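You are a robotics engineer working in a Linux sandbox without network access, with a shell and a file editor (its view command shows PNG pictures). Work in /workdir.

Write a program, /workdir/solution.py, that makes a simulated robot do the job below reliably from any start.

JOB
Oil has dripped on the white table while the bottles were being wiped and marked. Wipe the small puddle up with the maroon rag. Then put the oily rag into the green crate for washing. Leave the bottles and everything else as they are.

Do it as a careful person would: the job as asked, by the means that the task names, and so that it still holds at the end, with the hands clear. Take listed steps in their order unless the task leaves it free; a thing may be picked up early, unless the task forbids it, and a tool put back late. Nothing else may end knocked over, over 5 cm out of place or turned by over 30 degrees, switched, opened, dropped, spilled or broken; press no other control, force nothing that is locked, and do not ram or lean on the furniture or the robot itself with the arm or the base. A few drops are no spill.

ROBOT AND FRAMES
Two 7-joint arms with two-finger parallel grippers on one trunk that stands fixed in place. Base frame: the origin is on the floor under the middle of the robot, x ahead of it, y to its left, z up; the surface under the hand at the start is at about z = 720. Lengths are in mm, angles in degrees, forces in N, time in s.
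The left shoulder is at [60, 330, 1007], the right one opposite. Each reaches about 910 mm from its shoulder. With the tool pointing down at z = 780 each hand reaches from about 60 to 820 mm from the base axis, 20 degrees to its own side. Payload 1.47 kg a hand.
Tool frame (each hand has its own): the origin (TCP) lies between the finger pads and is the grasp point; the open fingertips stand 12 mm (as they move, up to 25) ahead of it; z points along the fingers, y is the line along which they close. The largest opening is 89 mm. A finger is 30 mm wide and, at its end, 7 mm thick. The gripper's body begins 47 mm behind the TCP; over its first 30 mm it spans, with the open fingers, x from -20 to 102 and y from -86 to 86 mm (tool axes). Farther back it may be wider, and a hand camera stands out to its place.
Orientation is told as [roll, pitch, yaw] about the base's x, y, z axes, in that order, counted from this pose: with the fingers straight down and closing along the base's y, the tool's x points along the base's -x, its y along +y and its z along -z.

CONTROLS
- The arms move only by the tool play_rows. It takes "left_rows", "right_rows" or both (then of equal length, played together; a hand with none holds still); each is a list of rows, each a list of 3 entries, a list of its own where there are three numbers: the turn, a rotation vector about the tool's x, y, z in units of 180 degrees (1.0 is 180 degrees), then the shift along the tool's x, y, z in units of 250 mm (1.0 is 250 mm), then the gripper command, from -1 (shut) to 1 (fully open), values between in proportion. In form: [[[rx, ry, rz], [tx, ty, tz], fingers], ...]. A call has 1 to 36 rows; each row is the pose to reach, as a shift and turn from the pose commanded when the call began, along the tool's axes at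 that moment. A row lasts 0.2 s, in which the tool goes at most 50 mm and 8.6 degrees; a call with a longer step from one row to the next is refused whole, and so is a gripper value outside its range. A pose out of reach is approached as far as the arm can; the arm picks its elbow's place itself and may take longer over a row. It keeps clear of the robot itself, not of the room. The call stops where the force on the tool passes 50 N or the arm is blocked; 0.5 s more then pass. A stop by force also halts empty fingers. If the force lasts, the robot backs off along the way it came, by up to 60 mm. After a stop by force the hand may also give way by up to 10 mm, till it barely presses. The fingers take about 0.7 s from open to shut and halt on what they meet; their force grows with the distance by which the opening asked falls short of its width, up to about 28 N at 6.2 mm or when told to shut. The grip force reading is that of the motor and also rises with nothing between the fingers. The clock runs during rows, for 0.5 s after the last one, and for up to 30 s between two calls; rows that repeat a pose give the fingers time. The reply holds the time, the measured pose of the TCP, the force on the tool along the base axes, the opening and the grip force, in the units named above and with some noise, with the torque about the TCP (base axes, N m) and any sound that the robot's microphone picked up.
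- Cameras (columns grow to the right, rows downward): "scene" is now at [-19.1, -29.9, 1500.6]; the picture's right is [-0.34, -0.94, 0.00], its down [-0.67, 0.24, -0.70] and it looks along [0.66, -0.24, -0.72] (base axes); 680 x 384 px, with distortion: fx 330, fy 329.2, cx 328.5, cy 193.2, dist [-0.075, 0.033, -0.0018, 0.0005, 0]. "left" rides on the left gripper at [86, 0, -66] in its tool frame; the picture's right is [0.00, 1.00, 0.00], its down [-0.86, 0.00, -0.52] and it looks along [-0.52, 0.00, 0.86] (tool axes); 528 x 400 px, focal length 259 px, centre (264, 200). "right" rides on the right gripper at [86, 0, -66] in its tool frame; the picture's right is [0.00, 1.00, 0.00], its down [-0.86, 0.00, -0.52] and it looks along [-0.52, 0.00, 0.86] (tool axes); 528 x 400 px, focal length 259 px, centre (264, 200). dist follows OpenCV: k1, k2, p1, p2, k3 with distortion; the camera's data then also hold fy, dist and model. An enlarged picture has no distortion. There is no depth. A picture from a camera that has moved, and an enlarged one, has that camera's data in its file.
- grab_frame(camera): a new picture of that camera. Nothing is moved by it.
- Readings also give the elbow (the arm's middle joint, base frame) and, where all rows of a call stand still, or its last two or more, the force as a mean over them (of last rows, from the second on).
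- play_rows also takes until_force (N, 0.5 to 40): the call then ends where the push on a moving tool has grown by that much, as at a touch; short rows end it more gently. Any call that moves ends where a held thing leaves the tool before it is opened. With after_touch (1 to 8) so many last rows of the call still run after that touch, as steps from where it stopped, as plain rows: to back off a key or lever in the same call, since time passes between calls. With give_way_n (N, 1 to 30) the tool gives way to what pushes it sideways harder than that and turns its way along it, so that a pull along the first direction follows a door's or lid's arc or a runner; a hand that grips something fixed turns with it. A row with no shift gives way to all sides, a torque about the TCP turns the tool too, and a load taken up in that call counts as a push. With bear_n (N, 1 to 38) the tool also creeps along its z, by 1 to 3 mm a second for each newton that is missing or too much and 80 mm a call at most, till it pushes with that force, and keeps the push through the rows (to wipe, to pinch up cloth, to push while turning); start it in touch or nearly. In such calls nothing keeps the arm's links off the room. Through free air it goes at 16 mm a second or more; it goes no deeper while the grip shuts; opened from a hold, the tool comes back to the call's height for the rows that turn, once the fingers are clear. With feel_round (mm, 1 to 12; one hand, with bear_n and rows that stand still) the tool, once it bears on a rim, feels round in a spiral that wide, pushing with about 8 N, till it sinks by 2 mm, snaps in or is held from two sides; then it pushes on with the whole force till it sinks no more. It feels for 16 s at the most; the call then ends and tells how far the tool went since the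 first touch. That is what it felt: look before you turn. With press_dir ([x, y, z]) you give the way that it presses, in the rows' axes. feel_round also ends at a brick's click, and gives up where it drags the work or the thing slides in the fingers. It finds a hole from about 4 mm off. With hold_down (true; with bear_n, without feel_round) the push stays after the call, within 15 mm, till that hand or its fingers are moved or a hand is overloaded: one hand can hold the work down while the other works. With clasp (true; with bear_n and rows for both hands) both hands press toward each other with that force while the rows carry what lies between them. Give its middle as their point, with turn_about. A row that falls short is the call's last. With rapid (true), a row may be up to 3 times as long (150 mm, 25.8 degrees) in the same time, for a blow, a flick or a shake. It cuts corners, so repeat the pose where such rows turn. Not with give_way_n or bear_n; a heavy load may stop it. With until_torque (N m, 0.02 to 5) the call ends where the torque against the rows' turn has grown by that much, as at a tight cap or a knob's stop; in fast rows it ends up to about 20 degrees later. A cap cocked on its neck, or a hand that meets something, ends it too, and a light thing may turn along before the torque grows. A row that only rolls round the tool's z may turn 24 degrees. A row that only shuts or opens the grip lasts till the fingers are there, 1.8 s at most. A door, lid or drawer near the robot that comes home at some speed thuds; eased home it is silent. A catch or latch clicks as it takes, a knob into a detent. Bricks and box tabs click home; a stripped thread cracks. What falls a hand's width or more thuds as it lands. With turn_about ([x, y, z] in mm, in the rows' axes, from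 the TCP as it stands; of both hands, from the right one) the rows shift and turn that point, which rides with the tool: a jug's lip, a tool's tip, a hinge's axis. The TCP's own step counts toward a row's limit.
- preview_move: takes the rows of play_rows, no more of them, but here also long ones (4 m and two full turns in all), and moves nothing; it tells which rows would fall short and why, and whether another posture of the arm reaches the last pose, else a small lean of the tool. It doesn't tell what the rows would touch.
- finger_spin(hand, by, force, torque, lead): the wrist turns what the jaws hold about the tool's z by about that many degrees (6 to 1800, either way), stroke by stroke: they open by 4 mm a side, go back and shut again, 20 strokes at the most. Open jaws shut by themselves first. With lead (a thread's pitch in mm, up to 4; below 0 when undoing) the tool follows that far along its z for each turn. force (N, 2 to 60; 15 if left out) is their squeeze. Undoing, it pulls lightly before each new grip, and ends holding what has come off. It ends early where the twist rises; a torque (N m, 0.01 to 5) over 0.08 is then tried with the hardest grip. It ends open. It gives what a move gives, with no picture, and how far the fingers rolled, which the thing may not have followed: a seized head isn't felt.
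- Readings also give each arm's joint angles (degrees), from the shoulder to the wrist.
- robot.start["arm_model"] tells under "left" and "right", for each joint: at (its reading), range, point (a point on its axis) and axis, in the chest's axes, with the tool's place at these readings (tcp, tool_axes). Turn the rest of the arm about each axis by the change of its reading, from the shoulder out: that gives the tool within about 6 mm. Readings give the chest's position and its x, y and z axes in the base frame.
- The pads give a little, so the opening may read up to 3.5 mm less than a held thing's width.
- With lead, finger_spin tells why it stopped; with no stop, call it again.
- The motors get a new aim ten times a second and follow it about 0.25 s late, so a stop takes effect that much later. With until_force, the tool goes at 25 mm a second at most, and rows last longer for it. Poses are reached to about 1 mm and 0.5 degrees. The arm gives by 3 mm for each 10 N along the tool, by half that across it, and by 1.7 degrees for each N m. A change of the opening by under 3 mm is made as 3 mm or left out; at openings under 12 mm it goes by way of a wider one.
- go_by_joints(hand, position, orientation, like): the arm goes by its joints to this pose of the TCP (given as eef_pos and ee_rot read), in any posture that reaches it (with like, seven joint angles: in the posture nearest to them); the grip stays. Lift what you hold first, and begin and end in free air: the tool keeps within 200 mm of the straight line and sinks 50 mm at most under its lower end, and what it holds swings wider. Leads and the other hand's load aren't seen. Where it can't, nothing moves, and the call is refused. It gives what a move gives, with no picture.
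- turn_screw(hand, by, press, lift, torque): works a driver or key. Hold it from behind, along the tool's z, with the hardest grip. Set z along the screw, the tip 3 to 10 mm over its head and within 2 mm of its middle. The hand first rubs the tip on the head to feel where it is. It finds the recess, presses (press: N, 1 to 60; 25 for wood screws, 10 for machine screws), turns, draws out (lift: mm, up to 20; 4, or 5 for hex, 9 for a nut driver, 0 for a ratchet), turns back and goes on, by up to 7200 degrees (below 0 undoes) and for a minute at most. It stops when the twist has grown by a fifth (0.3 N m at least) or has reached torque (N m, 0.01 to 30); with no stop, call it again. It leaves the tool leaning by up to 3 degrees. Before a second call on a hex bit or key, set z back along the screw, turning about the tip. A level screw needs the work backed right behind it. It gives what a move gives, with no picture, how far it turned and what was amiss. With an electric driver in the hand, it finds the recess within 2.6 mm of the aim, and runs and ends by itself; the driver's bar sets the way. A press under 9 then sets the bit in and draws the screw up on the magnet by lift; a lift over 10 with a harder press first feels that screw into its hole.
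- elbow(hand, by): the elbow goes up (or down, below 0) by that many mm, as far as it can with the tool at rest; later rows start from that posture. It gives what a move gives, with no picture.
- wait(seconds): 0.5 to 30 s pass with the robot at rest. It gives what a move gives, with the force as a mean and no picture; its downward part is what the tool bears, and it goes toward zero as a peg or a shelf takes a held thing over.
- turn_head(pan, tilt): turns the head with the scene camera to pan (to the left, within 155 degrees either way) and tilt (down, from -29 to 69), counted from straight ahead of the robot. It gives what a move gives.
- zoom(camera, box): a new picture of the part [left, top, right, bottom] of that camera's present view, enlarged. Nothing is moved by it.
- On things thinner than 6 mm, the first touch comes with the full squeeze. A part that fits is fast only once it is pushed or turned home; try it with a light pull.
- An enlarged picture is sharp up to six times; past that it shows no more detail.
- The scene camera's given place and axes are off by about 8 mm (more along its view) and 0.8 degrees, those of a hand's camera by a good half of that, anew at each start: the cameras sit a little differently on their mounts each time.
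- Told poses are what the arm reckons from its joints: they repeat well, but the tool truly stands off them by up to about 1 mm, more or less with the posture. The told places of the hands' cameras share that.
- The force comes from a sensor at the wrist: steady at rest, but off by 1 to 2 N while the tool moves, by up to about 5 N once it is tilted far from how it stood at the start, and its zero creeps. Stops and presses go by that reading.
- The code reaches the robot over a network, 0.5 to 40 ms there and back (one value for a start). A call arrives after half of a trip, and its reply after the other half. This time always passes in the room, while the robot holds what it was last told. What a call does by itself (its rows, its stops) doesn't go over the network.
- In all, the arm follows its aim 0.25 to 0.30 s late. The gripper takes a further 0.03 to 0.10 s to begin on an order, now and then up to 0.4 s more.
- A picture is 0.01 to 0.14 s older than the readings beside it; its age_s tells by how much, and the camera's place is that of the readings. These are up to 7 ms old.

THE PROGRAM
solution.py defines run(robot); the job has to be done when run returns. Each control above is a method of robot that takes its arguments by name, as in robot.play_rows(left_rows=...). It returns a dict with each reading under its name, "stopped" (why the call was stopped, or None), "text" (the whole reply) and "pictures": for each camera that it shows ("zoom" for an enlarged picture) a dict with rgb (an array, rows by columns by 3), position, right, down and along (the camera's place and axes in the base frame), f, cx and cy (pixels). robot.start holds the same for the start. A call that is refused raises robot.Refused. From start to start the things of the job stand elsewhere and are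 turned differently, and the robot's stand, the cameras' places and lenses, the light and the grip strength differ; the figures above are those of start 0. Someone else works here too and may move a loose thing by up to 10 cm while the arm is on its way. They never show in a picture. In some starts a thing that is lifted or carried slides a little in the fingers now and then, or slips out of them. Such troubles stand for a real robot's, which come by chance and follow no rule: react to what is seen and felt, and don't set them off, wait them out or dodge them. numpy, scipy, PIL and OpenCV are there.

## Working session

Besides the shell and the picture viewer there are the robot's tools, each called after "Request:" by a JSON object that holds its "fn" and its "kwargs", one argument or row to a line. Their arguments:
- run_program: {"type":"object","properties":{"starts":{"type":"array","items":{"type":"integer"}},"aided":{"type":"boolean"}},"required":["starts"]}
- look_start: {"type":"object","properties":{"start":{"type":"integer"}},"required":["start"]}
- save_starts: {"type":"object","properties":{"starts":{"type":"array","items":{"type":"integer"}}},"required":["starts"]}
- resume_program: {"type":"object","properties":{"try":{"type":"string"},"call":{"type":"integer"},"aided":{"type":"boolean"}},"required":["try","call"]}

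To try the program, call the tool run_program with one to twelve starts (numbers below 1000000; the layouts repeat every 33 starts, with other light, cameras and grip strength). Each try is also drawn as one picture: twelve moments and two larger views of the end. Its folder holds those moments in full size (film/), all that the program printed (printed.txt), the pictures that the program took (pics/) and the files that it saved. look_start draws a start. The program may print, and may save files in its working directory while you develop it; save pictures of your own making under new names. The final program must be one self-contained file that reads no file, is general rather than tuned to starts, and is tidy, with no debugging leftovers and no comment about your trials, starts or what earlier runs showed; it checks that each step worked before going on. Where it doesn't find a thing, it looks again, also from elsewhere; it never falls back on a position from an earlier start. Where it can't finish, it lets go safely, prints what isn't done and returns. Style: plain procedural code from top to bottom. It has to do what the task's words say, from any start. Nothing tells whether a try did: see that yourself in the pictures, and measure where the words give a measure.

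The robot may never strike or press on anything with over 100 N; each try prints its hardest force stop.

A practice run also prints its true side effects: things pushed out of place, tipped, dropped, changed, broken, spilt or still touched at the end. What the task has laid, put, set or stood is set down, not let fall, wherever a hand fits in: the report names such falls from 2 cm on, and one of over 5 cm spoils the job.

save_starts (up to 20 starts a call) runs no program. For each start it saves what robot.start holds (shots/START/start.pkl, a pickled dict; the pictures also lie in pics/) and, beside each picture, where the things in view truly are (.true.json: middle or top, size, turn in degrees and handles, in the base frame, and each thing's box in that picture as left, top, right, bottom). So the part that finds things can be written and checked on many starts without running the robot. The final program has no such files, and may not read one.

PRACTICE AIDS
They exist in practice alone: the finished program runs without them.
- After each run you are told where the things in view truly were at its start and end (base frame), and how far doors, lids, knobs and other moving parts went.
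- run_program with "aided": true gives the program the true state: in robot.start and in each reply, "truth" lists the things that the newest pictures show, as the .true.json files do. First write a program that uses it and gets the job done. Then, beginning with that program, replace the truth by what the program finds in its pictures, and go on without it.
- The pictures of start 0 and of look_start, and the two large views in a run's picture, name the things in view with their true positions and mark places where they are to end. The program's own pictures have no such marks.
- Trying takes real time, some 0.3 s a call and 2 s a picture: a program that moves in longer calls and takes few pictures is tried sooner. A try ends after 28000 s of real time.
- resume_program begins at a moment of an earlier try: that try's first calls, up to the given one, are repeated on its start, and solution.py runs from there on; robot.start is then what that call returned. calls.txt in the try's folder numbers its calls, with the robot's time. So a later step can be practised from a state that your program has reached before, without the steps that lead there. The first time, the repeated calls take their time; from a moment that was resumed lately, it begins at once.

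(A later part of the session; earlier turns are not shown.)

View /workdir/out/left0.png

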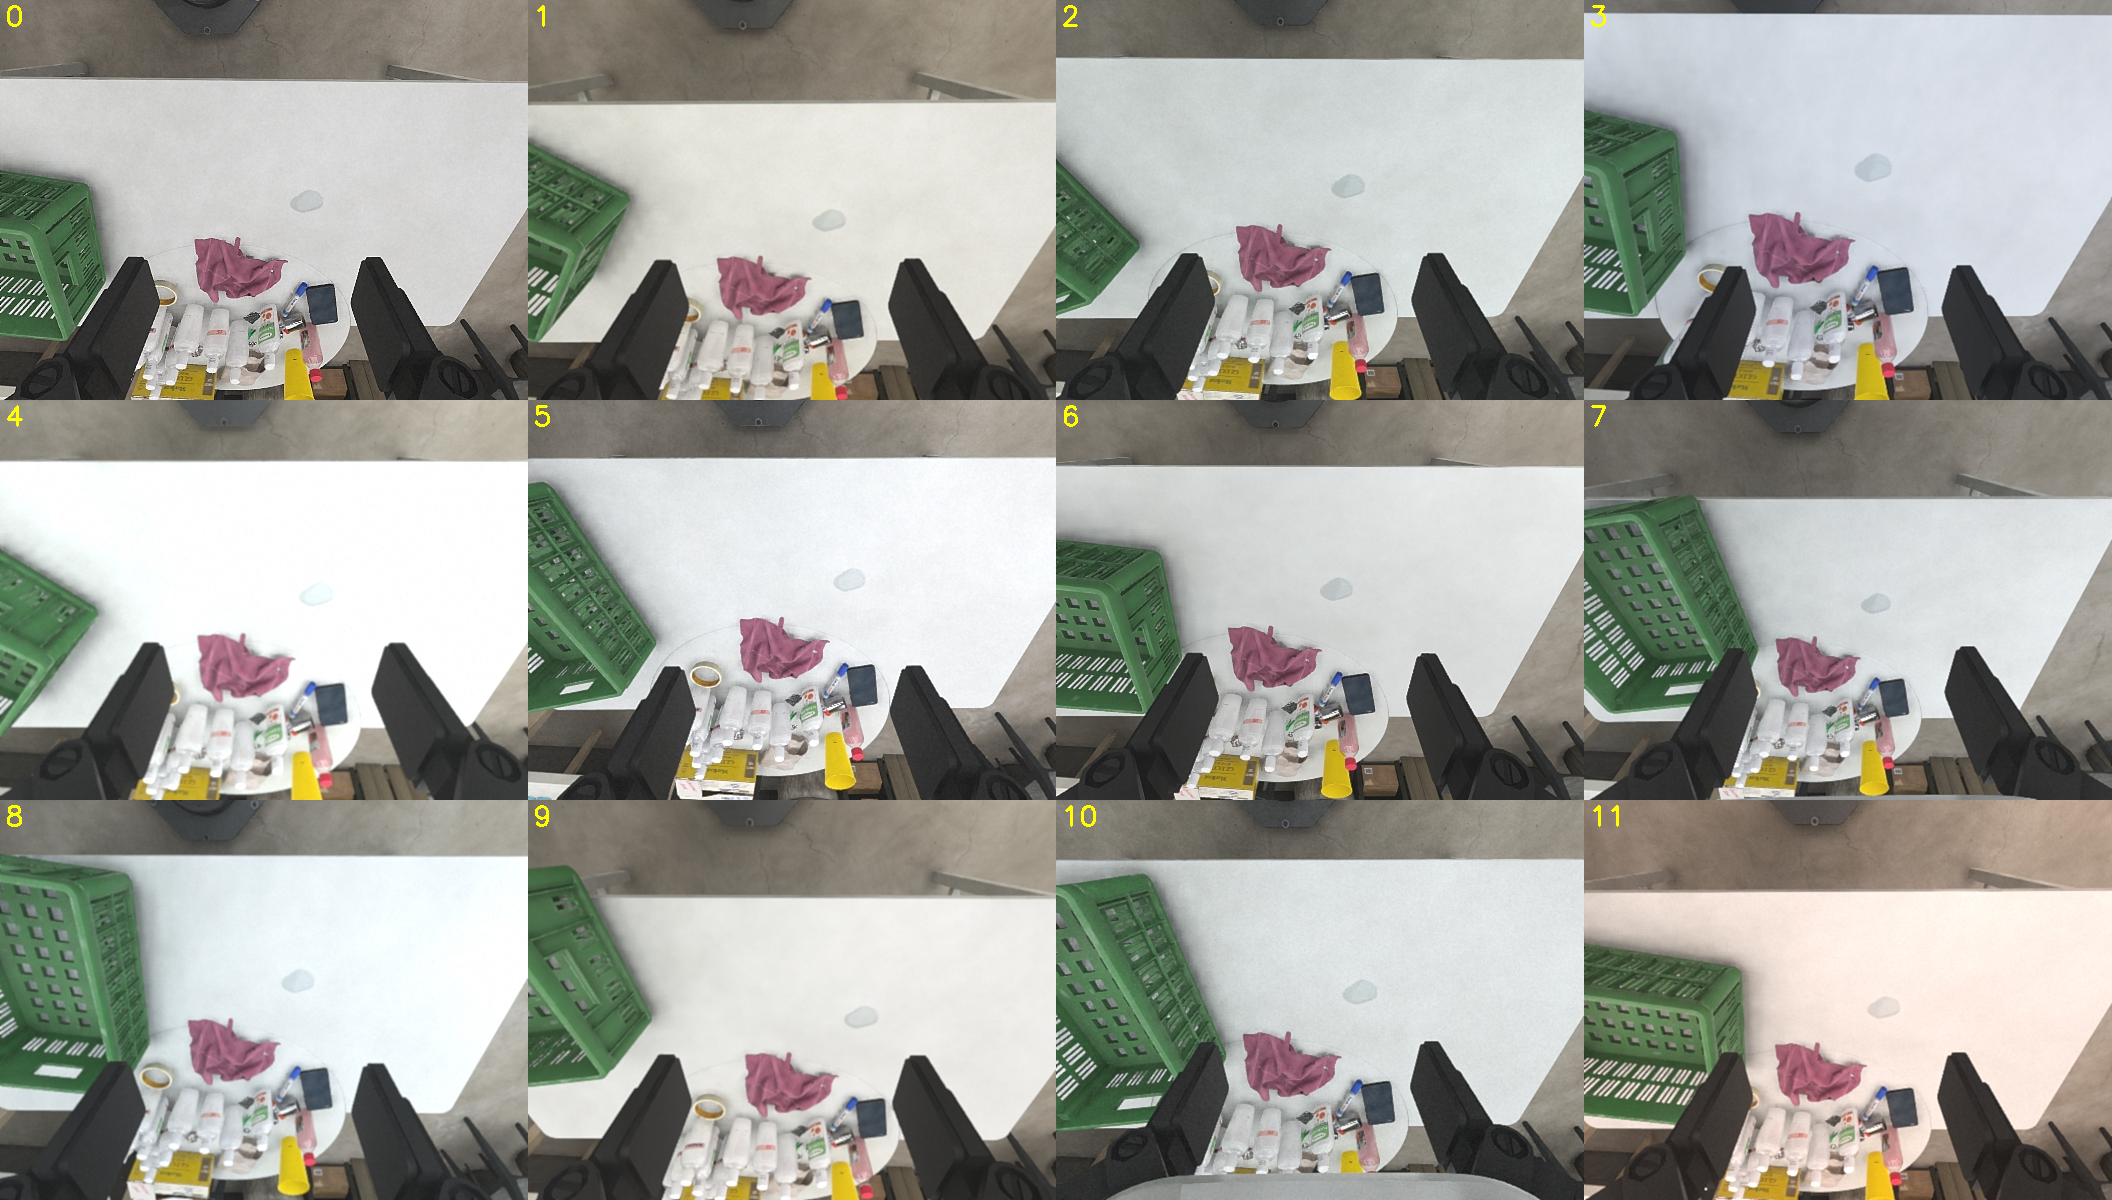

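View /workdir/out/right1.png

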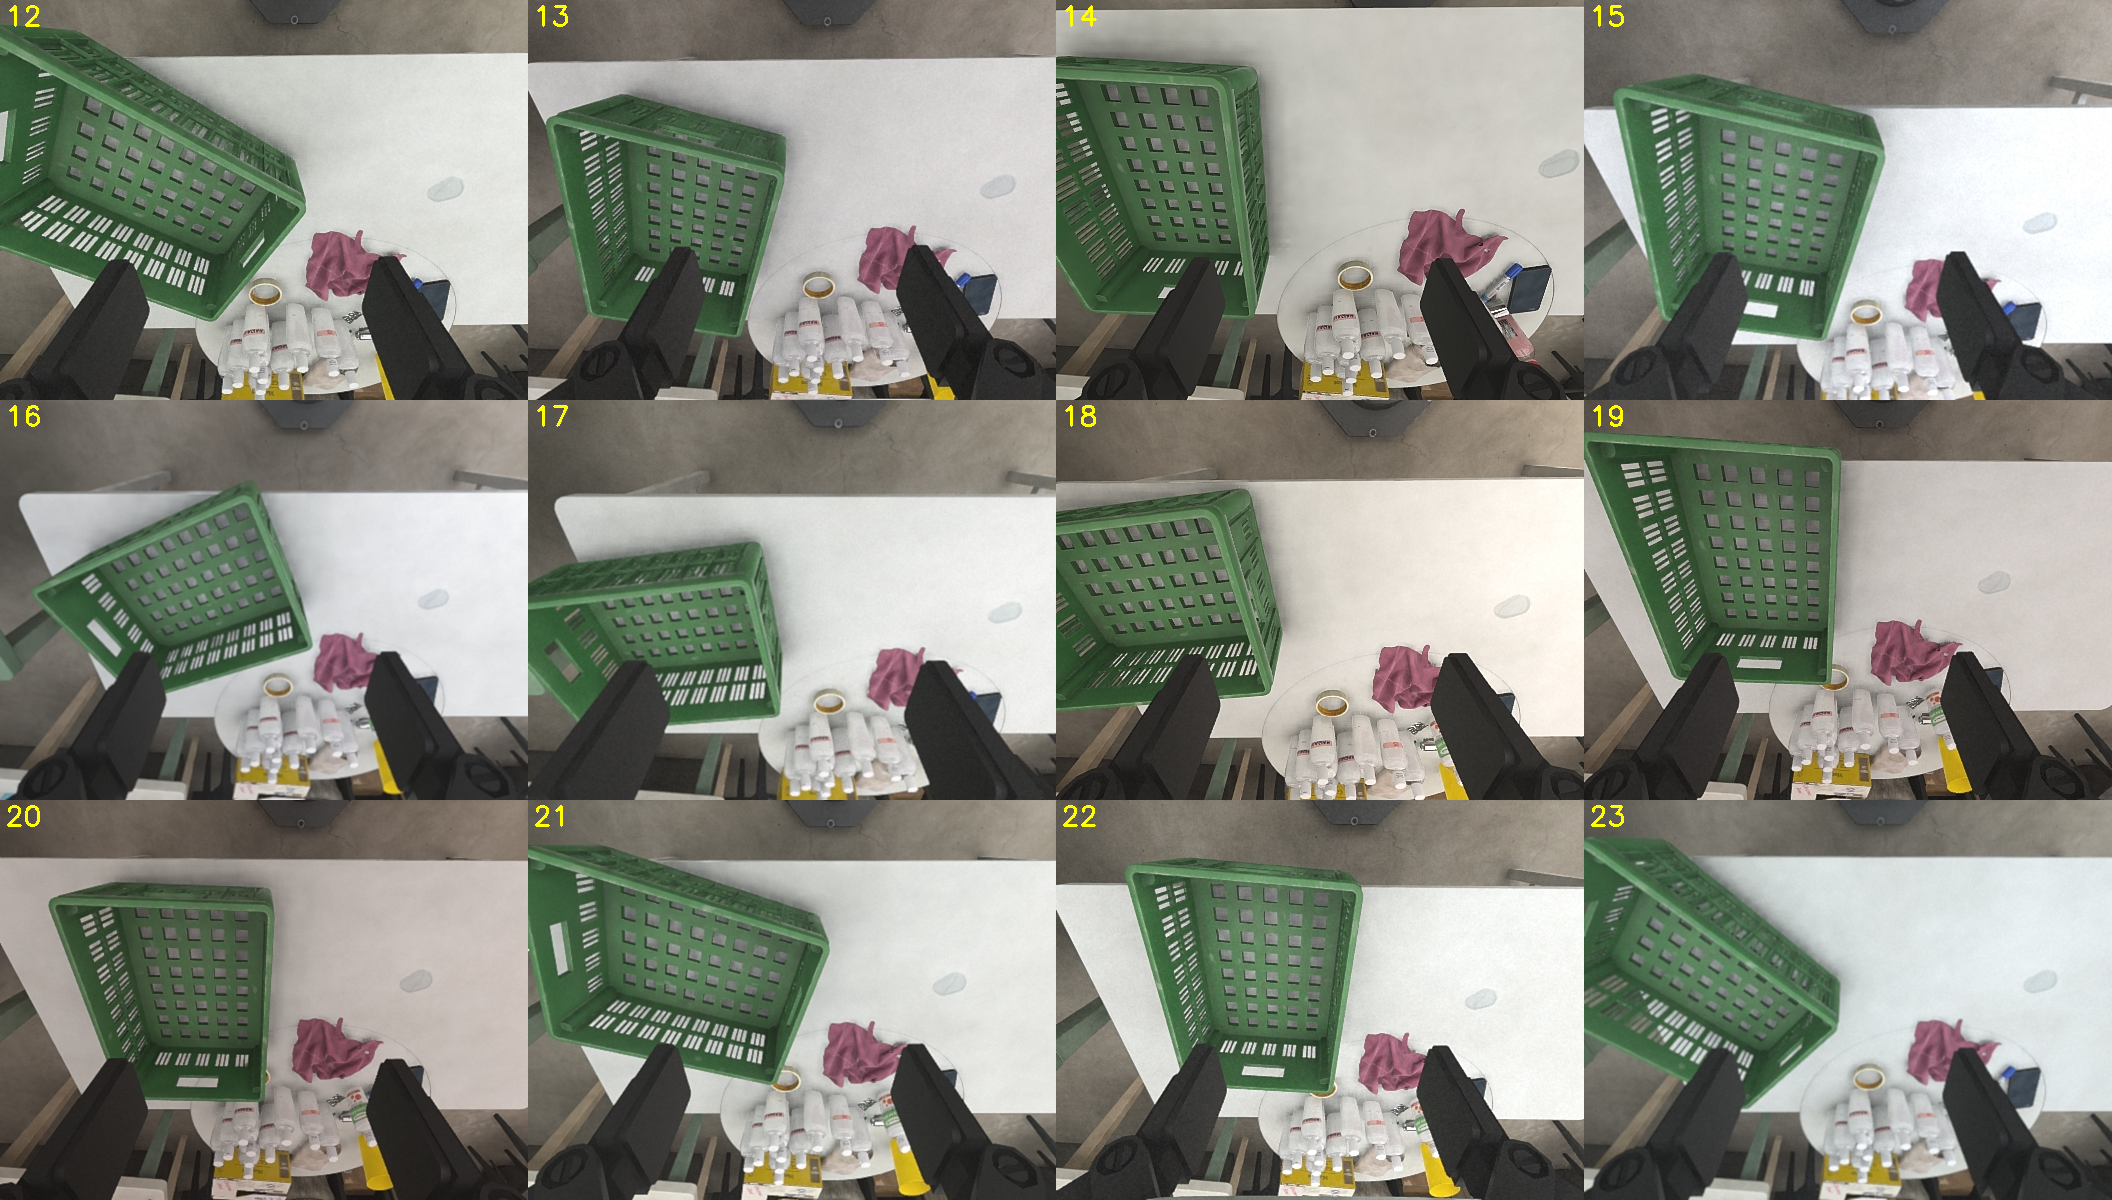

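```bash
cd /workdir; cat > dev/kin.py <<'E'
import pickle,numpy as np
from scipy.spatial.transform import Rotation as Rot
from scipy.optimize import least_squares
d=pickle.load(open('/workdir/shots/0/start.pkl','rb'))
M=d['arm_model']; CH=np.array([0,0,1007.])
R0=np.diag([-1.,1,-1])
def fk(h,q):
    m=M[h];R=np.eye(3);t=np.zeros(3);pts=[]
    for i in range(7):
        p=np.array(m['point'][i]);a=np.array(m['axis'][i]);a=a/np.linalg.norm(a)
        pts.append(R@p+t+CH)
        Ri=Rot.from_rotvec(a*np.radians(q[i]-m['at'][i])).as_matrix()
        t=R@(p-Ri@p)+t;R=R@Ri
    return R@np.array(m['tcp'])+t+CH,R@np.array(m['tool_axes']).T,pts
def ik(h,p,R,q0=None):
    m=M[h];q0=np.array(m['at'] if q0 is None else q0);rg=np.array(m['range'])
    def f(q):
        P,Q,_=fk(h,q);return np.r_[P-p,Rot.from_matrix(Q@R.T).as_rotvec()*300,(q-q0)*0.003]
    s=least_squares(f,q0,bounds=(rg[:,0]+3,rg[:,1]-3));return s.x,np.linalg.norm(s.fun[:6])
def ori(heading,tilt,spin=0):
    return Rot.from_euler('z',heading,degrees=True).as_matrix()@Rot.from_euler('y',-tilt,degrees=True).as_matrix()@Rot.from_euler('z',spin,degrees=True).as_matrix()@R0
if __name__=='__main__':
    np.set_printoptions(precision=0,suppress=True)
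    for p in([817,29,735],[770,29,735],[740,0,735],[717,129,735],[585,185,735],[500,50,735]):
        p=np.array(p,float);hd=np.degrees(np.arctan2(p[1]-330,p[0]-60))
        for tilt in(0,10,20,30,40):
            for spin in(0,):
                q,e=ik('left',p,ori(hd,tilt,spin));print(p,tilt,spin,q,round(e,1))
E
python dev/kin.py
```

```text
[817.  29. 735.] 0 0 [  15.   85.   38.   23.  -40.   69. -172.] 71.6
[817.  29. 735.] 10 0 [  15.   86.   36.   23.  -40.   61. -172.] 40.7
[817.  29. 735.] 20 0 [  15.   88.   34.   23.  -39.   52. -172.] 11.9
[817.  29. 735.] 30 0 [  16.   75.   11.   48.  -18.   28. -172.] 0.0
[817.  29. 735.] 40 0 [  18.   71.    4.   61.  -14.    8. -170.] 0.0
[770.  29. 735.] 0 0 [  16.   85.   41.   23.  -42.   73. -172.] 37.2
[770.  29. 735.] 10 0 [  16.   86.   40.   23.  -43.   66. -172.] 5.5
[770.  29. 735.] 20 0 [  16.   68.   12.   58.  -17.   36. -172.] 0.0
[770.  29. 735.] 30 0 [  19.   63.    6.   72.  -13.   16. -172.] 0.0
[770.  29. 735.] 40 0 [  19.   62.    2.   79.  -23.   -1. -161.] 0.0
[740.   0. 735.] 0 0 [  18.   85.   42.   23.  -43.   75. -172.] 25.2
[740.   0. 735.] 10 0 [  18.   75.   22.   42.  -25.   57. -172.] 0.0
[740.   0. 735.] 20 0 [  19.   63.   11.   66.  -15.   32. -172.] 0.0
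[740.   0. 735.] 30 0 [  22.   59.    5.   78.  -12.   13. -172.] 0.0
[740.   0. 735.] 40 0 [  23.   60.    0.   84.  -25.   -4. -157.] 0.0
[717. 129. 735.] 0 0 [   7.   62.   17.   62.  -18.   58. -172.] 0.0
[717. 129. 735.] 10 0 [   9.   54.   11.   80.  -14.   38. -172.] 0.0
[717. 129. 735.] 20 0 [  11.   49.    6.   92.  -12.   19. -172.] 0.0
[717. 129. 735.] 30 0 [  12.   48.    3.  100.  -20.    2. -164.] 0.0
[717. 129. 735.] 40 0 [  21.   51.  -10.  103.  -30.  -16. -148.] 0.0
[585. 185. 735.] 0 0 [ 136.  -77. -103.  105.  -80.   74. -137.] 0.0
[585. 185. 735.] 10 0 [   7.   32.    7.  120.  -11.   19. -172.] 0.0
[585. 185. 735.] 20 0 [  10.   31.    3.  128.  -18.    1. -166.] 0.0
[585. 185. 735.] 30 0 [  24.   34.  -16.  132.  -33.  -18. -148.] 0.0
[585. 185. 735.] 40 0 [  35.   40.  -25.  136.  -20.  -37. -153.] 0.0
[500.  50. 735.] 0 0 [  21.   32.   12.  116.  -12.   33. -172.] 0.0
[500.  50. 735.] 10 0 [  24.   29.    7.  126.  -11.   16. -172.] 0.0
[500.  50. 735.] 20 0 [  26.   28.    2.  133.  -24.   -1. -160.] 0.0
[500.  50. 735.] 30 0 [  44.   32.  -18.  137.  -29.  -21. -151.] 0.0
[500.  50. 735.] 40 0 [  52.   38.  -23.  141.  -17.  -39. -157.] 0.0
```

```bash
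cd /workdir; cat > dev/lib.py <<'E'
import numpy as np, cv2
from scipy.spatial.transform import Rotation as Rot
np.set_printoptions(precision=1,suppress=True)
DOWN=np.diag([-1.,1,-1])
S={'r':None,'grip':{'left':1.,'right':1.}}
def ori(heading,tilt,spin=180):
    return Rot.from_euler('ZYZ',[heading,-tilt,spin],degrees=True).as_matrix()@DOWN
def pose(h):
    r=S['r'];return np.array(r[h+'_eef_pos'],float),Rot.from_euler('xyz',r[h+'_ee_rot'],degrees=True).as_matrix()@DOWN
def rows_for(h,way,step=40,grip=None):
    p0,R0=pose(h);p,R=p0,R0;rows=[];g=S['grip'][h] if grip is None else grip
    for q,Q in way:
        q=p if q is None else np.array(q,float);Q=R if Q is None else Q
        rv=Rot.from_matrix(R.T@Q).as_rotvec()
        n=int(max(1,np.ceil(np.linalg.norm(q-p)/step),np.ceil(np.degrees(np.linalg.norm(rv))/7.5)))
        for i in range(1,n+1):
            rows.append((p+(q-p)*i/n,R@Rot.from_rotvec(rv*i/n).as_matrix(),g))
        p,R=q,Q
    return rows
def rel(h,rows):
    p0,R0=pose(h)
    return [[(Rot.from_matrix(R0.T@R).as_rotvec()/np.pi).tolist(),(R0.T@(p-p0)/250).tolist(),float(g)] for p,R,g in rows]
def show(tag,h):
    r=S['r'];print(tag,'t',r['time_s'],h,r[h+'_eef_pos'],r[h+'_ee_rot'],'F',r[h+'_contact_force'],'gap',r[h+'_finger_gap'],r[h+'_finger_force'],'q',r[h+'_joint angles'],'elb',r[h+'_elbow'],'STOP',r['stopped'],list(r.get('pictures',{})))
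    for t in (r.get('truth') or []):
        if 'rag' in t['name']: print('    ',t)
def move(robot,h,way,step=40,grip=None,tag='',**kw):
    rows=rows_for(h,way,step,grip)
    if grip is not None:S['grip'][h]=grip
    while rows:
        S['r']=robot.play_rows(**{h+'_rows':rel(h,rows[:36])},**kw);rows=rows[36:]
        if S['r']['stopped']:break
    show(tag,h);return S['r']
E
cat > dev/e1.py <<'E'
def run(robot):
    S['r']=robot.start
    print(robot.start.get('truth'))
    rag=np.array([t for t in robot.start['truth'] if 'rag' in t['name']][0]['centre'])
    hd=np.degrees(np.arctan2(rag[1]-330,rag[0]-60))
    r=move(robot,'left',[([450,250,1050],ori(0,0,90)),([rag[0]-130,rag[1]+50,950],ori(hd,25))],tag='over')
    print(r['text'])
    robot.grab_frame(camera='left')
    robot.zoom(camera='left',box=[150,100,400,300])
    S['r']=robot.turn_head(pan=10,tilt=50)
    print(S['r']['text'])
    robot.grab_frame(camera='scene')
    g=rag+[-15,0,0]
    move(robot,'left',[([g[0]-30,g[1]+8,820],None)],tag='pre')
    robot.grab_frame(camera='left')
    r=move(robot,'left',[([g[0],g[1],770],None),([g[0],g[1],715],None)],step=10,tag='down',until_force=4)
    print(r['text'])
    robot.grab_frame(camera='left')
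    r=move(robot,'left',[(None,None)]*6,grip=-1,tag='shut')
    robot.grab_frame(camera='left')
    r=move(robot,'left',[([g[0]-20,g[1],800],None),([g[0]-100,g[1]+30,930],None)],step=25,tag='lift')
    robot.grab_frame(camera='left')
    robot.grab_frame(camera='scene')
    robot.grab_frame(camera='right')
E
cat dev/lib.py dev/e1.py > solution.py
```

```text
(no output)
```

Request:
{"fn": "run_program", "kwargs": {
  "starts": [0],
  "aided": true
}}

```text
start 0: the program ran to its end; ended at 20 s after 15 calls; force stops 0; side effects: rag is still touched; rag was laid on the spill, not wiped over it; picture: runs/003_start0/film.png
truly, at the start (base frame, mm): maroon rag middle [767.0, 129.0, 731.0], its own corners [[727.0, 268.0, 721.0], [651.0, 43.0, 727.0], [826.0, 32.0, 724.0], [861.0, 180.0, 725.0]], 63% lying open; plastic crate middle [611.0, -376.0, 805.0], turned 80.0 degrees
truly, at the end (base frame, mm): maroon rag middle [662.0, 157.0, 862.0], its own corners [[633.0, 183.0, 789.0], [585.0, 129.0, 823.0], [717.0, 146.0, 821.0], [661.0, 187.0, 758.0]], 19% lying open; plastic crate middle [611.0, -376.0, 805.0], turned 80.0 degrees; first oil bottle press disc middle [928.0, 81.0, 882.0], turned to 0.0 degrees (shut 0.0, open 22.0); white cap middle [928.0, 81.0, 868.0], turned -94.0 degrees; blue marker cap middle [820.0, 310.0, 731.0], turned -109.0 degrees; sanitiser bottle middle [912.0, 221.0, 797.0], turned -52.0 degrees; second oil bottle press disc middle [909.0, 9.0, 882.0], turned to 0.0 degrees (shut 0.0, open 22.0); white cap middle [909.0, 9.0, 868.0], turned -107.0 degrees; oil bottle middle [928.0, 81.0, 797.0], turned -94.0 degrees; blank oil bottle middle [909.0, 9.0, 797.0], turned -107.0 degrees; blue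 marker middle [874.0, 290.0, 729.0], turned -109.0 degrees; fourth oil bottle press disc middle [984.0, 134.0, 882.0], turned to 0.0 degrees (shut 0.0, open 22.0); white cap middle [984.0, 134.0, 868.0], turned -82.0 degrees; masking tape roll middle [839.0, -72.0, 729.0], turned -70.0 degrees; blank oil bottle middle [984.0, 134.0, 797.0], turned -82.0 degrees; third oil bottle press disc middle [908.0, -98.0, 882.0], turned to 0.0 degrees (shut 0.0, open 22.0)
truly, parts that move: near sanitiser bottle press disc turns from 0 (shut) to 22 (open) degrees: 14 at the start, 14 to 14 on the way, 14 at the end; first oil bottle press disc turns from 0 (shut) to 22 (open) degrees: 0 at the start, 0 to 0 on the way, 0 at the end; second oil bottle press disc turns from 0 (shut) to 22 (open) degrees: 0 at the start, 0 to 0 on the way, 0 at the end; fourth oil bottle press disc turns from 0 (shut) to 22 (open) degrees: 0 at the start, 0 to 0 on the way, 0 at the end; third oil bottle press disc turns from 0 (shut) to 22 (open) degrees: 0 at the start, 0 to 0 on the way, 0 at the end
 0.1, 1.1] gap 88.9 0.2 q [28.5, 54.9, -14.1, 84.6, 28.8, 18.2, -18.8] elb [301.9, 213.3, 1134.0] STOP stopped in row 11 (left hand): the force on the tool changed by as much as was asked; the commanded pose now lies on the row's line, as far along as the tool got []
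     {'name': 'maroon rag', 'centre': [767.0, 129.0, 729.0], 'corners': [[858.0, 184.0, 725.0], [726.0, 267.0, 721.0], [649.0, 40.0, 727.0], [829.0, 33.0, 725.0]], 'top_z': 759.0, 'own_corners': [[726.0, 267.0, 721.0], [649.0, 40.0, 727.0], [825.0, 30.0, 726.0], [861.0, 180.0, 725.0]], 'lies_open': 0.64}
time_s: 12.9
left_eef_pos: [753.1, 129.3, 738.9]
left_ee_rot: [0.1, 25.0, 164.0]
left_contact_force: [0.0, 0.1, 1.1]
left_wrist_torque: [0.05, -0.01, -0.01]
left_finger_gap: 88.9
left_finger_force: 0.2
left_joint angles: [28.5, 54.9, -14.1, 84.6, 28.8, 18.2, -18.8]
left_elbow: [301.9, 213.3, 1134.0]
right_eef_pos: [376.1, -107.6, 1122.2]
right_ee_rot: [0.0, 0.0, 0.1]
right_contact_force: [-0.1, 0.0, -0.1]
right_wrist_torque: [0.0, -0.01, -0.01]
right_finger_gap: 88.9
right_finger_force: 0.1
right_joint angles: [51.1, -17.3, -13.0, 108.6, -3.8, 88.3, -141.2]
right_elbow: [45.2, -367.0, 1302.0]
left joints allow a turn about the tool's z of: [210.0, -210.0]
chest position: [-0.1, 0.1, 1006.9]
chest axes: [[1.0, 0.0, 0.0], [0.0, 1.0, 0.0], [0.0, 0.0, 1.0]]
head pan, tilt: [9.9, 50.0]
stopped in row 11 (left hand): the force on the tool changed by as much as was asked; the commanded pose now lies on the row's line, as far along as the tool got
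shut t 17.1 left [756.7, 128.5, 749.7] [0.0, 25.8, 164.1] F [0.4, 0.6, 11.5] gap 3.4 27.6 q [28.6, 54.0, -14.3, 84.7, 28.6, 18.2, -18.6] elb [301.1, 212.9, 1138.0] STOP None []
     {'name': 'maroon rag', 'centre': [776.0, 130.0, 729.0], 'corners': [[860.0, 183.0, 725.0], [707.0, 224.0, 721.0], [680.0, 60.0, 727.0], [849.0, 53.0, 722.0]], 'top_z': 757.0, 'own_corners': [[707.0, 224.0, 721.0], [680.0, 60.0, 727.0], [849.0, 53.0, 722.0], [863.0, 179.0, 725.0]], 'lies_open': 0.49}
lift t 19.7 left [649.8, 159.1, 919.9] [0.1, 25.0, 164.1] F [0.1, -0.1, -0.2] gap 3.4 27.9 q [41.4, 17.5, -26.2, 114.3, 16.2, 25.6, -11.1] elb [174.9, 258.9, 1272.0] STOP None []
     {'name': 'maroon rag', 'centre': [662.0, 157.0, 862.0], 'corners': [[717.0, 179.0, 854.0], [593.0, 196.0, 830.0], [585.0, 129.0, 823.0], [697.0, 103.0, 865.0]], 'top_z': 926.0, 'own_corners': [[633.0, 183.0, 789.0], [585.0, 129.0, 823.0], [719.0, 146.0, 821.0], [663.0, 188.0, 758.0]], 'lies_open': 0.19}
```

View /workdir/runs/003_start0/film.png

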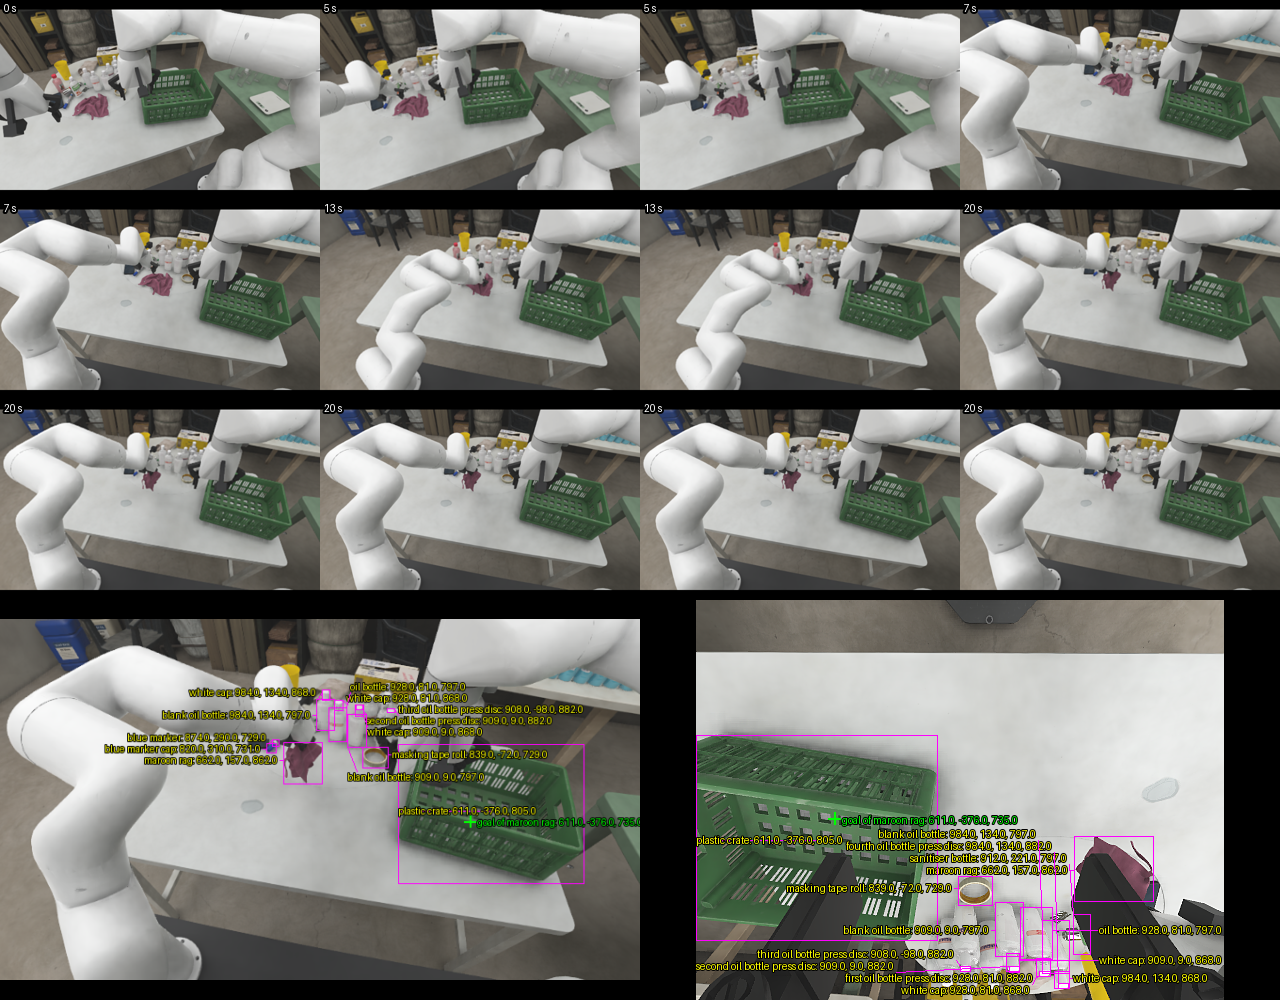

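```bash
cd /workdir; ls -R runs/003_start0 | head -70; cat runs/003_start0/calls.txt | cut -c1-200; head -c 2500 runs/003_start0/printed.txt
```

```text
runs/003_start0:
calls.txt
film
film.png
pics
printed.txt
solution.py

runs/003_start0/film:
00_0s.png
01_5s.png
02_5s.png
03_7s.png
04_7s.png
05_13s.png
06_13s.png
07_20s.png
08_20s.png
09_20s.png
10_20s.png
11_20s.png

runs/003_start0/pics:
000_left.json
000_left.png
000_right.json
000_right.png
000_scene.json
000_scene.png
003_left.json
003_left.png
004_zoom.json
004_zoom.png
006_scene.json
006_scene.png
008_left.json
008_left.png
011_left.json
011_left.png
013_left.json
013_left.png
016_left.json
016_left.png
017_scene.json
017_scene.png
018_right.json
018_right.png
1 5.2 s play_rows
2 5.2 s grab_frame
3 5.2 s zoom
4 6.5 s turn_head
5 6.5 s grab_frame
6 8.3 s play_rows
7 8.3 s grab_frame
8 12.9 s play_rows
9 13.0 s grab_frame
10 17.1 s play_rows
11 17.1 s grab_frame
12 19.7 s play_rows
13 19.7 s grab_frame
14 19.7 s grab_frame
15 19.7 s grab_frame
[{'name': 'maroon rag', 'centre': [767.0, 129.0, 731.0], 'corners': [[858.0, 184.0, 725.0], [727.0, 268.0, 721.0], [651.0, 43.0, 727.0], [830.0, 35.0, 723.0]], 'top_z': 761.0, 'own_corners': [[727.0, 268.0, 721.0], [651.0, 43.0, 727.0], [826.0, 32.0, 724.0], [861.0, 180.0, 725.0]], 'lies_open': 0.63}, {'name': 'plastic crate', 'centre': [611.0, -376.0, 805.0], 'size': [400.0, 300.0, 170.0], 'yaw': 80.0, 'tilt': 0, 'foot_top_z': [720.0, 890.0], 'handles': [[576.0, -568.0, 875.0], [645.0, -184.0, 875.0]]}]
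over t 5.2 left [637.7, 179.1, 950.9] [0.2, 24.9, 164.0] F [0.5, -0.3, 0.7] gap 88.9 0.1 q [44.8, 12.0, -31.4, 116.3, 13.7, 29.1, -11.2] elb [152.9, 276.1, 1284.1] STOP None []
     {'name': 'maroon rag', 'centre': [767.0, 129.0, 731.0], 'corners': [[858.0, 184.0, 725.0], [727.0, 268.0, 721.0], [651.0, 43.0, 727.0], [830.0, 35.0, 723.0]], 'top_z': 761.0, 'own_corners': [[727.0, 268.0, 721.0], [651.0, 43.0, 727.0], [826.0, 32.0, 724.0], [861.0, 180.0, 725.0]], 'lies_open': 0.63}
time_s: 5.2
left_eef_pos: [637.7, 179.1, 950.9]
left_ee_rot: [0.2, 24.9, 164.0]
left_contact_force: [0.5, -0.3, 0.7]
left_wrist_torque: [0.04, 0.06, -0.02]
left_finger_gap: 88.9
left_finger_force: 0.1
left_joint angles: [44.8, 12.0, -31.4, 116.3, 13.7, 29.1, -11.2]
left_elbow: [152.9, 276.1, 1284.1]
right_eef_pos: [376.1, -107.6, 1122.2]
right_ee_rot: [0.0, 0.0, 0.1]
right_contact_force: [0.1, -0.1, 0.1]
right_wrist_torque: [0.01, 0.02, 0.0]
right_finger_gap: 88.9
right_finger_force: 0.0
right_joint angles: [51.1, -17.3, -13.0, 108.6, -3.9, 88.3, -141.2]
right_elbow: [45.2, -367.0, 1302.0]
left joints allow a turn about the tool's z of: [170.0, -220.0]
chest position: [-0.1, 0.1, 1006.9]
chest axes: [[1.0, 0.0, 0.0], [0.0, 1.0, 0.0], [0.0, 0.0, 1.0]]
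head pan, tilt: [-19.8, 45.7]
time_s: 6.5
left_eef_pos: [637.5, 179.0, 949.8]
left_ee_rot: [0.2, 25.0, 164.1]
left_contact_force: [-0.2, 0.0, 0.2]
left_wrist_torque: [0.0, -0.02, -0.02]
left_finger_gap: 88.9
left_finger_force: 0.1
left_joint angles: [44.8, 11.9, -31.3, 116.5, 13.8, 28.7, -11.2]
left_elbow: [152.9, 276.1, 1284.1]
right_eef_pos: [376.1, -107.6, 1122.2]
right_ee_rot: [0.0, 0.0, 0.1]
right_contact_force: [0.0, -0.1, -0.1]
right_wrist_torque: [0.02, 0.0, 0.0]
right_finger_gap: 88.9
right_finger_force: 0.1
right_joint angles: [51.1, -17.3, -13.0, 108.6, -3.9, 88.3, -141.2]
right_elbow: [45.2, -367.0, 1302.0]
chest position: [-0.1, 0.1, 1006.9]
chest axes: [[1.0, 0.0, 0.0], [0.0, 1.0, 0.0], [0.0, 0.0, 1.0]]
head pan, tilt: [9.
```

```bash
cd /workdir; cat > dev/m.py <<'E'
import sys,cv2,numpy as np,glob,os
# m.py out cols height files...
out,cols,H=sys.argv[1],int(sys.argv[2]),int(sys.argv[3]);fs=sys.argv[4:]
ims=[]
for f in fs:
    im=cv2.imread(f);s=H/im.shape[0];im=cv2.resize(im,None,fx=s,fy=s,interpolation=cv2.INTER_AREA if s<1 else cv2.INTER_CUBIC)
    t=f.split('/');cv2.putText(im,(t[-3].split('_')[-1]+' ' if len(t)>2 else '')+t[-1][:-4],(4,16),0,0.5,(0,0,255),1);ims.append(im[:H])
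W=max(i.shape[1] for i in ims)
ims=[np.pad(i,((0,H-i.shape[0]),(0,W-i.shape[1]),(0,0))) for i in ims]
while len(ims)%cols: ims.append(ims[0]*0)
cv2.imwrite(out,np.vstack([np.hstack(ims[i:i+cols]) for i in range(0,len(ims),cols)]))
E
R=runs/003_start0/pics; python dev/m.py out/a.png 3 400 $R/003_left.png $R/004_zoom.png $R/008_left.png $R/011_left.png $R/013_left.png $R/016_left.png
```

```text
(no output)
```

View /workdir/out/a.png

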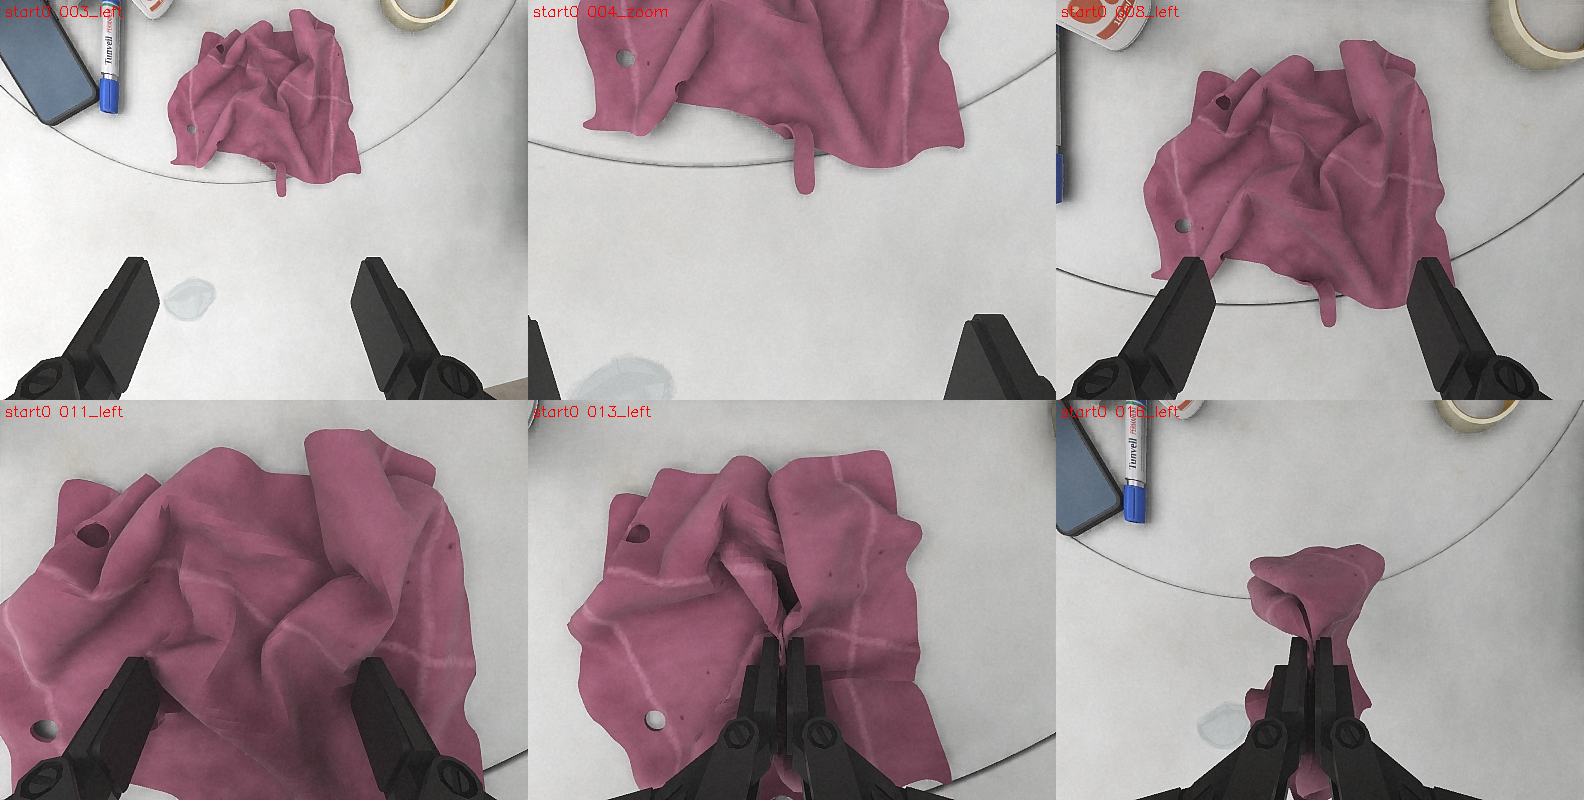

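```bash
cd /workdir; cat > dev/e2.py <<'E'
def run(robot):
    S['r']=robot.start;S['grip']['left']=-1
    P=np.array([545,290.])
    R=ori(-10,0)
    S['r']=robot.turn_head(pan=20,tilt=55)
    move(robot,'left',[([P[0]-20,P[1],930],R)],tag='over')
    robot.grab_frame(camera='left')
    robot.grab_frame(camera='scene')
    move(robot,'left',[([P[0],P[1],790],R)],step=25,tag='low')
    r=move(robot,'left',[([P[0],P[1],720],R)],step=10,tag='touch',until_force=4)
    robot.grab_frame(camera='left')
    z=pose('left')[0][2]
    r=move(robot,'left',[([P[0]+40,P[1],z],R),([P[0]-40,P[1],z],R),([P[0],P[1],z],R)],step=10,tag='wipe',bear_n=6)
    print(r['text'])
    robot.grab_frame(camera='left')
    move(robot,'left',[([P[0],P[1],900],R),([P[0]-60,P[1]-120,950],R)],step=25,tag='up')
    robot.grab_frame(camera='left')
    robot.grab_frame(camera='scene')
    robot.grab_frame(camera='right')
E
cat dev/lib.py dev/e2.py > solution.py
```

```text
(no output)
```

Request:
{"fn": "resume_program", "kwargs": {
  "try": "runs/003_start0",
  "call": 15,
  "aided": true
}}

```text
start 0: the program ran to its end; ended at 34 s after 13 calls; force stops 0; side effects: rag is still touched; picture: runs/004_start0/film.png
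truly, at the start (base frame, mm): maroon rag middle [767.0, 129.0, 731.0], its own corners [[727.0, 268.0, 721.0], [651.0, 43.0, 727.0], [826.0, 32.0, 724.0], [861.0, 180.0, 725.0]], 63% lying open; plastic crate middle [611.0, -376.0, 805.0], turned 80.0 degrees
truly, at the end (base frame, mm): maroon rag middle [486.0, 171.0, 885.0], its own corners [[441.0, 192.0, 826.0], [435.0, 150.0, 853.0], [530.0, 157.0, 826.0], [488.0, 193.0, 775.0]], 14% lying open; plastic crate middle [611.0, -376.0, 805.0], turned 80.0 degrees; white cap middle [912.0, 221.0, 868.0], turned -52.0 degrees
truly, parts that move: near sanitiser bottle press disc turns from 0 (shut) to 22 (open) degrees: 14 at the start, 14 to 14 on the way, 14 at the end; first oil bottle press disc turns from 0 (shut) to 22 (open) degrees: 0 at the start, 0 to 0 on the way, 0 at the end; second oil bottle press disc turns from 0 (shut) to 22 (open) degrees: 0 at the start, 0 to 0 on the way, 0 at the end; fourth oil bottle press disc turns from 0 (shut) to 22 (open) degrees: 0 at the start, 0 to 0 on the way, 0 at the end
.0, 721.0], [594.0, 271.0, 721.0], [525.0, 326.0, 721.0]], 'lies_open': 0.19}
touch t 26.8 left [545.2, 289.4, 752.9] [-0.1, -0.1, 170.1] F [0.0, 0.2, 2.1] gap 3.4 28.4 q [33.0, 27.4, -27.7, 123.9, 22.5, 33.6, -21.0] elb [220.9, 254.9, 1245.9] STOP stopped in row 6 (left hand): the force on the tool changed by as much as was asked; the commanded pose now lies on the row's line, as far along as the tool got []
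     {'name': 'maroon rag', 'centre': [539.0, 292.0, 732.0], 'corners': [[594.0, 271.0, 721.0], [546.0, 358.0, 732.0], [471.0, 301.0, 728.0], [527.0, 226.0, 721.0]], 'top_z': 767.0, 'own_corners': [[477.0, 302.0, 721.0], [527.0, 226.0, 721.0], [594.0, 271.0, 721.0], [525.0, 326.0, 721.0]], 'lies_open': 0.19}
wipe t 30.6 left [544.4, 290.4, 750.8] [0.2, 0.1, 169.9] F [-3.2, 0.1, 8.2] gap 3.4 28.1 q [31.2, 27.2, -26.1, 124.2, 22.1, 32.9, -21.2] elb [222.0, 258.9, 1246.0] STOP None []
     {'name': 'maroon rag', 'centre': [535.0, 291.0, 731.0], 'corners': [[612.0, 278.0, 721.0], [524.0, 356.0, 724.0], [458.0, 295.0, 722.0], [508.0, 215.0, 723.0]], 'top_z': 765.0, 'own_corners': [[458.0, 295.0, 722.0], [504.0, 216.0, 721.0], [612.0, 278.0, 721.0], [499.0, 329.0, 721.0]], 'lies_open': 0.23}
time_s: 30.6
left_eef_pos: [544.4, 290.4, 750.8]
left_ee_rot: [0.2, 0.1, 169.9]
left_contact_force: [-3.2, 0.1, 8.2]
left_wrist_torque: [-0.02, 0.01, -0.02]
left_finger_gap: 3.4
left_finger_force: 28.1
left_joint angles: [31.2, 27.2, -26.1, 124.2, 22.1, 32.9, -21.2]
left_elbow: [222.0, 258.9, 1246.0]
right_eef_pos: [375.9, -107.7, 1122.3]
right_ee_rot: [0.0, -0.1, 0.1]
right_contact_force: [0.2, 0.0, 0.1]
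right_wrist_torque: [0.0, 0.02, -0.01]
right_finger_gap: 88.9
right_finger_force: 0.1
right_joint angles: [51.1, -17.3, -12.9, 108.6, -3.9, 88.2, -141.2]
right_elbow: [45.2, -367.0, 1302.0]
left joints allow a turn about the tool's z of: [210.0, -220.0]
chest position: [-0.2, 0.0, 1006.9]
chest axes: [[1.0, 0.0, 0.0001], [0.0, 1.0, 0.0001], [-0.0001, -0.0001, 1.0]]
head pan, tilt: [20.0, 55.0]
up t 33.6 left [485.2, 169.7, 947.9] [0.1, 0.1, 170.0] F [0.0, -0.1, 0.0] gap 3.4 28.2 q [45.2, -1.9, -24.3, 122.2, -0.8, 59.5, 11.2] elb [102.1, 318.2, 1300.9] STOP None []
     {'name': 'maroon rag', 'centre': [486.0, 170.0, 885.0], 'corners': [[533.0, 207.0, 830.0], [438.0, 209.0, 867.0], [445.0, 137.0, 856.0], [526.0, 125.0, 871.0]], 'top_z': 962.0, 'own_corners': [[443.0, 191.0, 826.0], [435.0, 150.0, 853.0], [530.0, 156.0, 826.0], [487.0, 192.0, 774.0]], 'lies_open': 0.14}
```

```bash
cd /workdir; R=runs/004_start0/pics; ls $R | grep png; python dev/m.py out/a.png 3 400 $(ls $R/*.png | grep -v 000_)
```

```text
019_right.png
022_left.png
023_scene.png
026_left.png
029_left.png
031_left.png
032_scene.png
033_right.png
```

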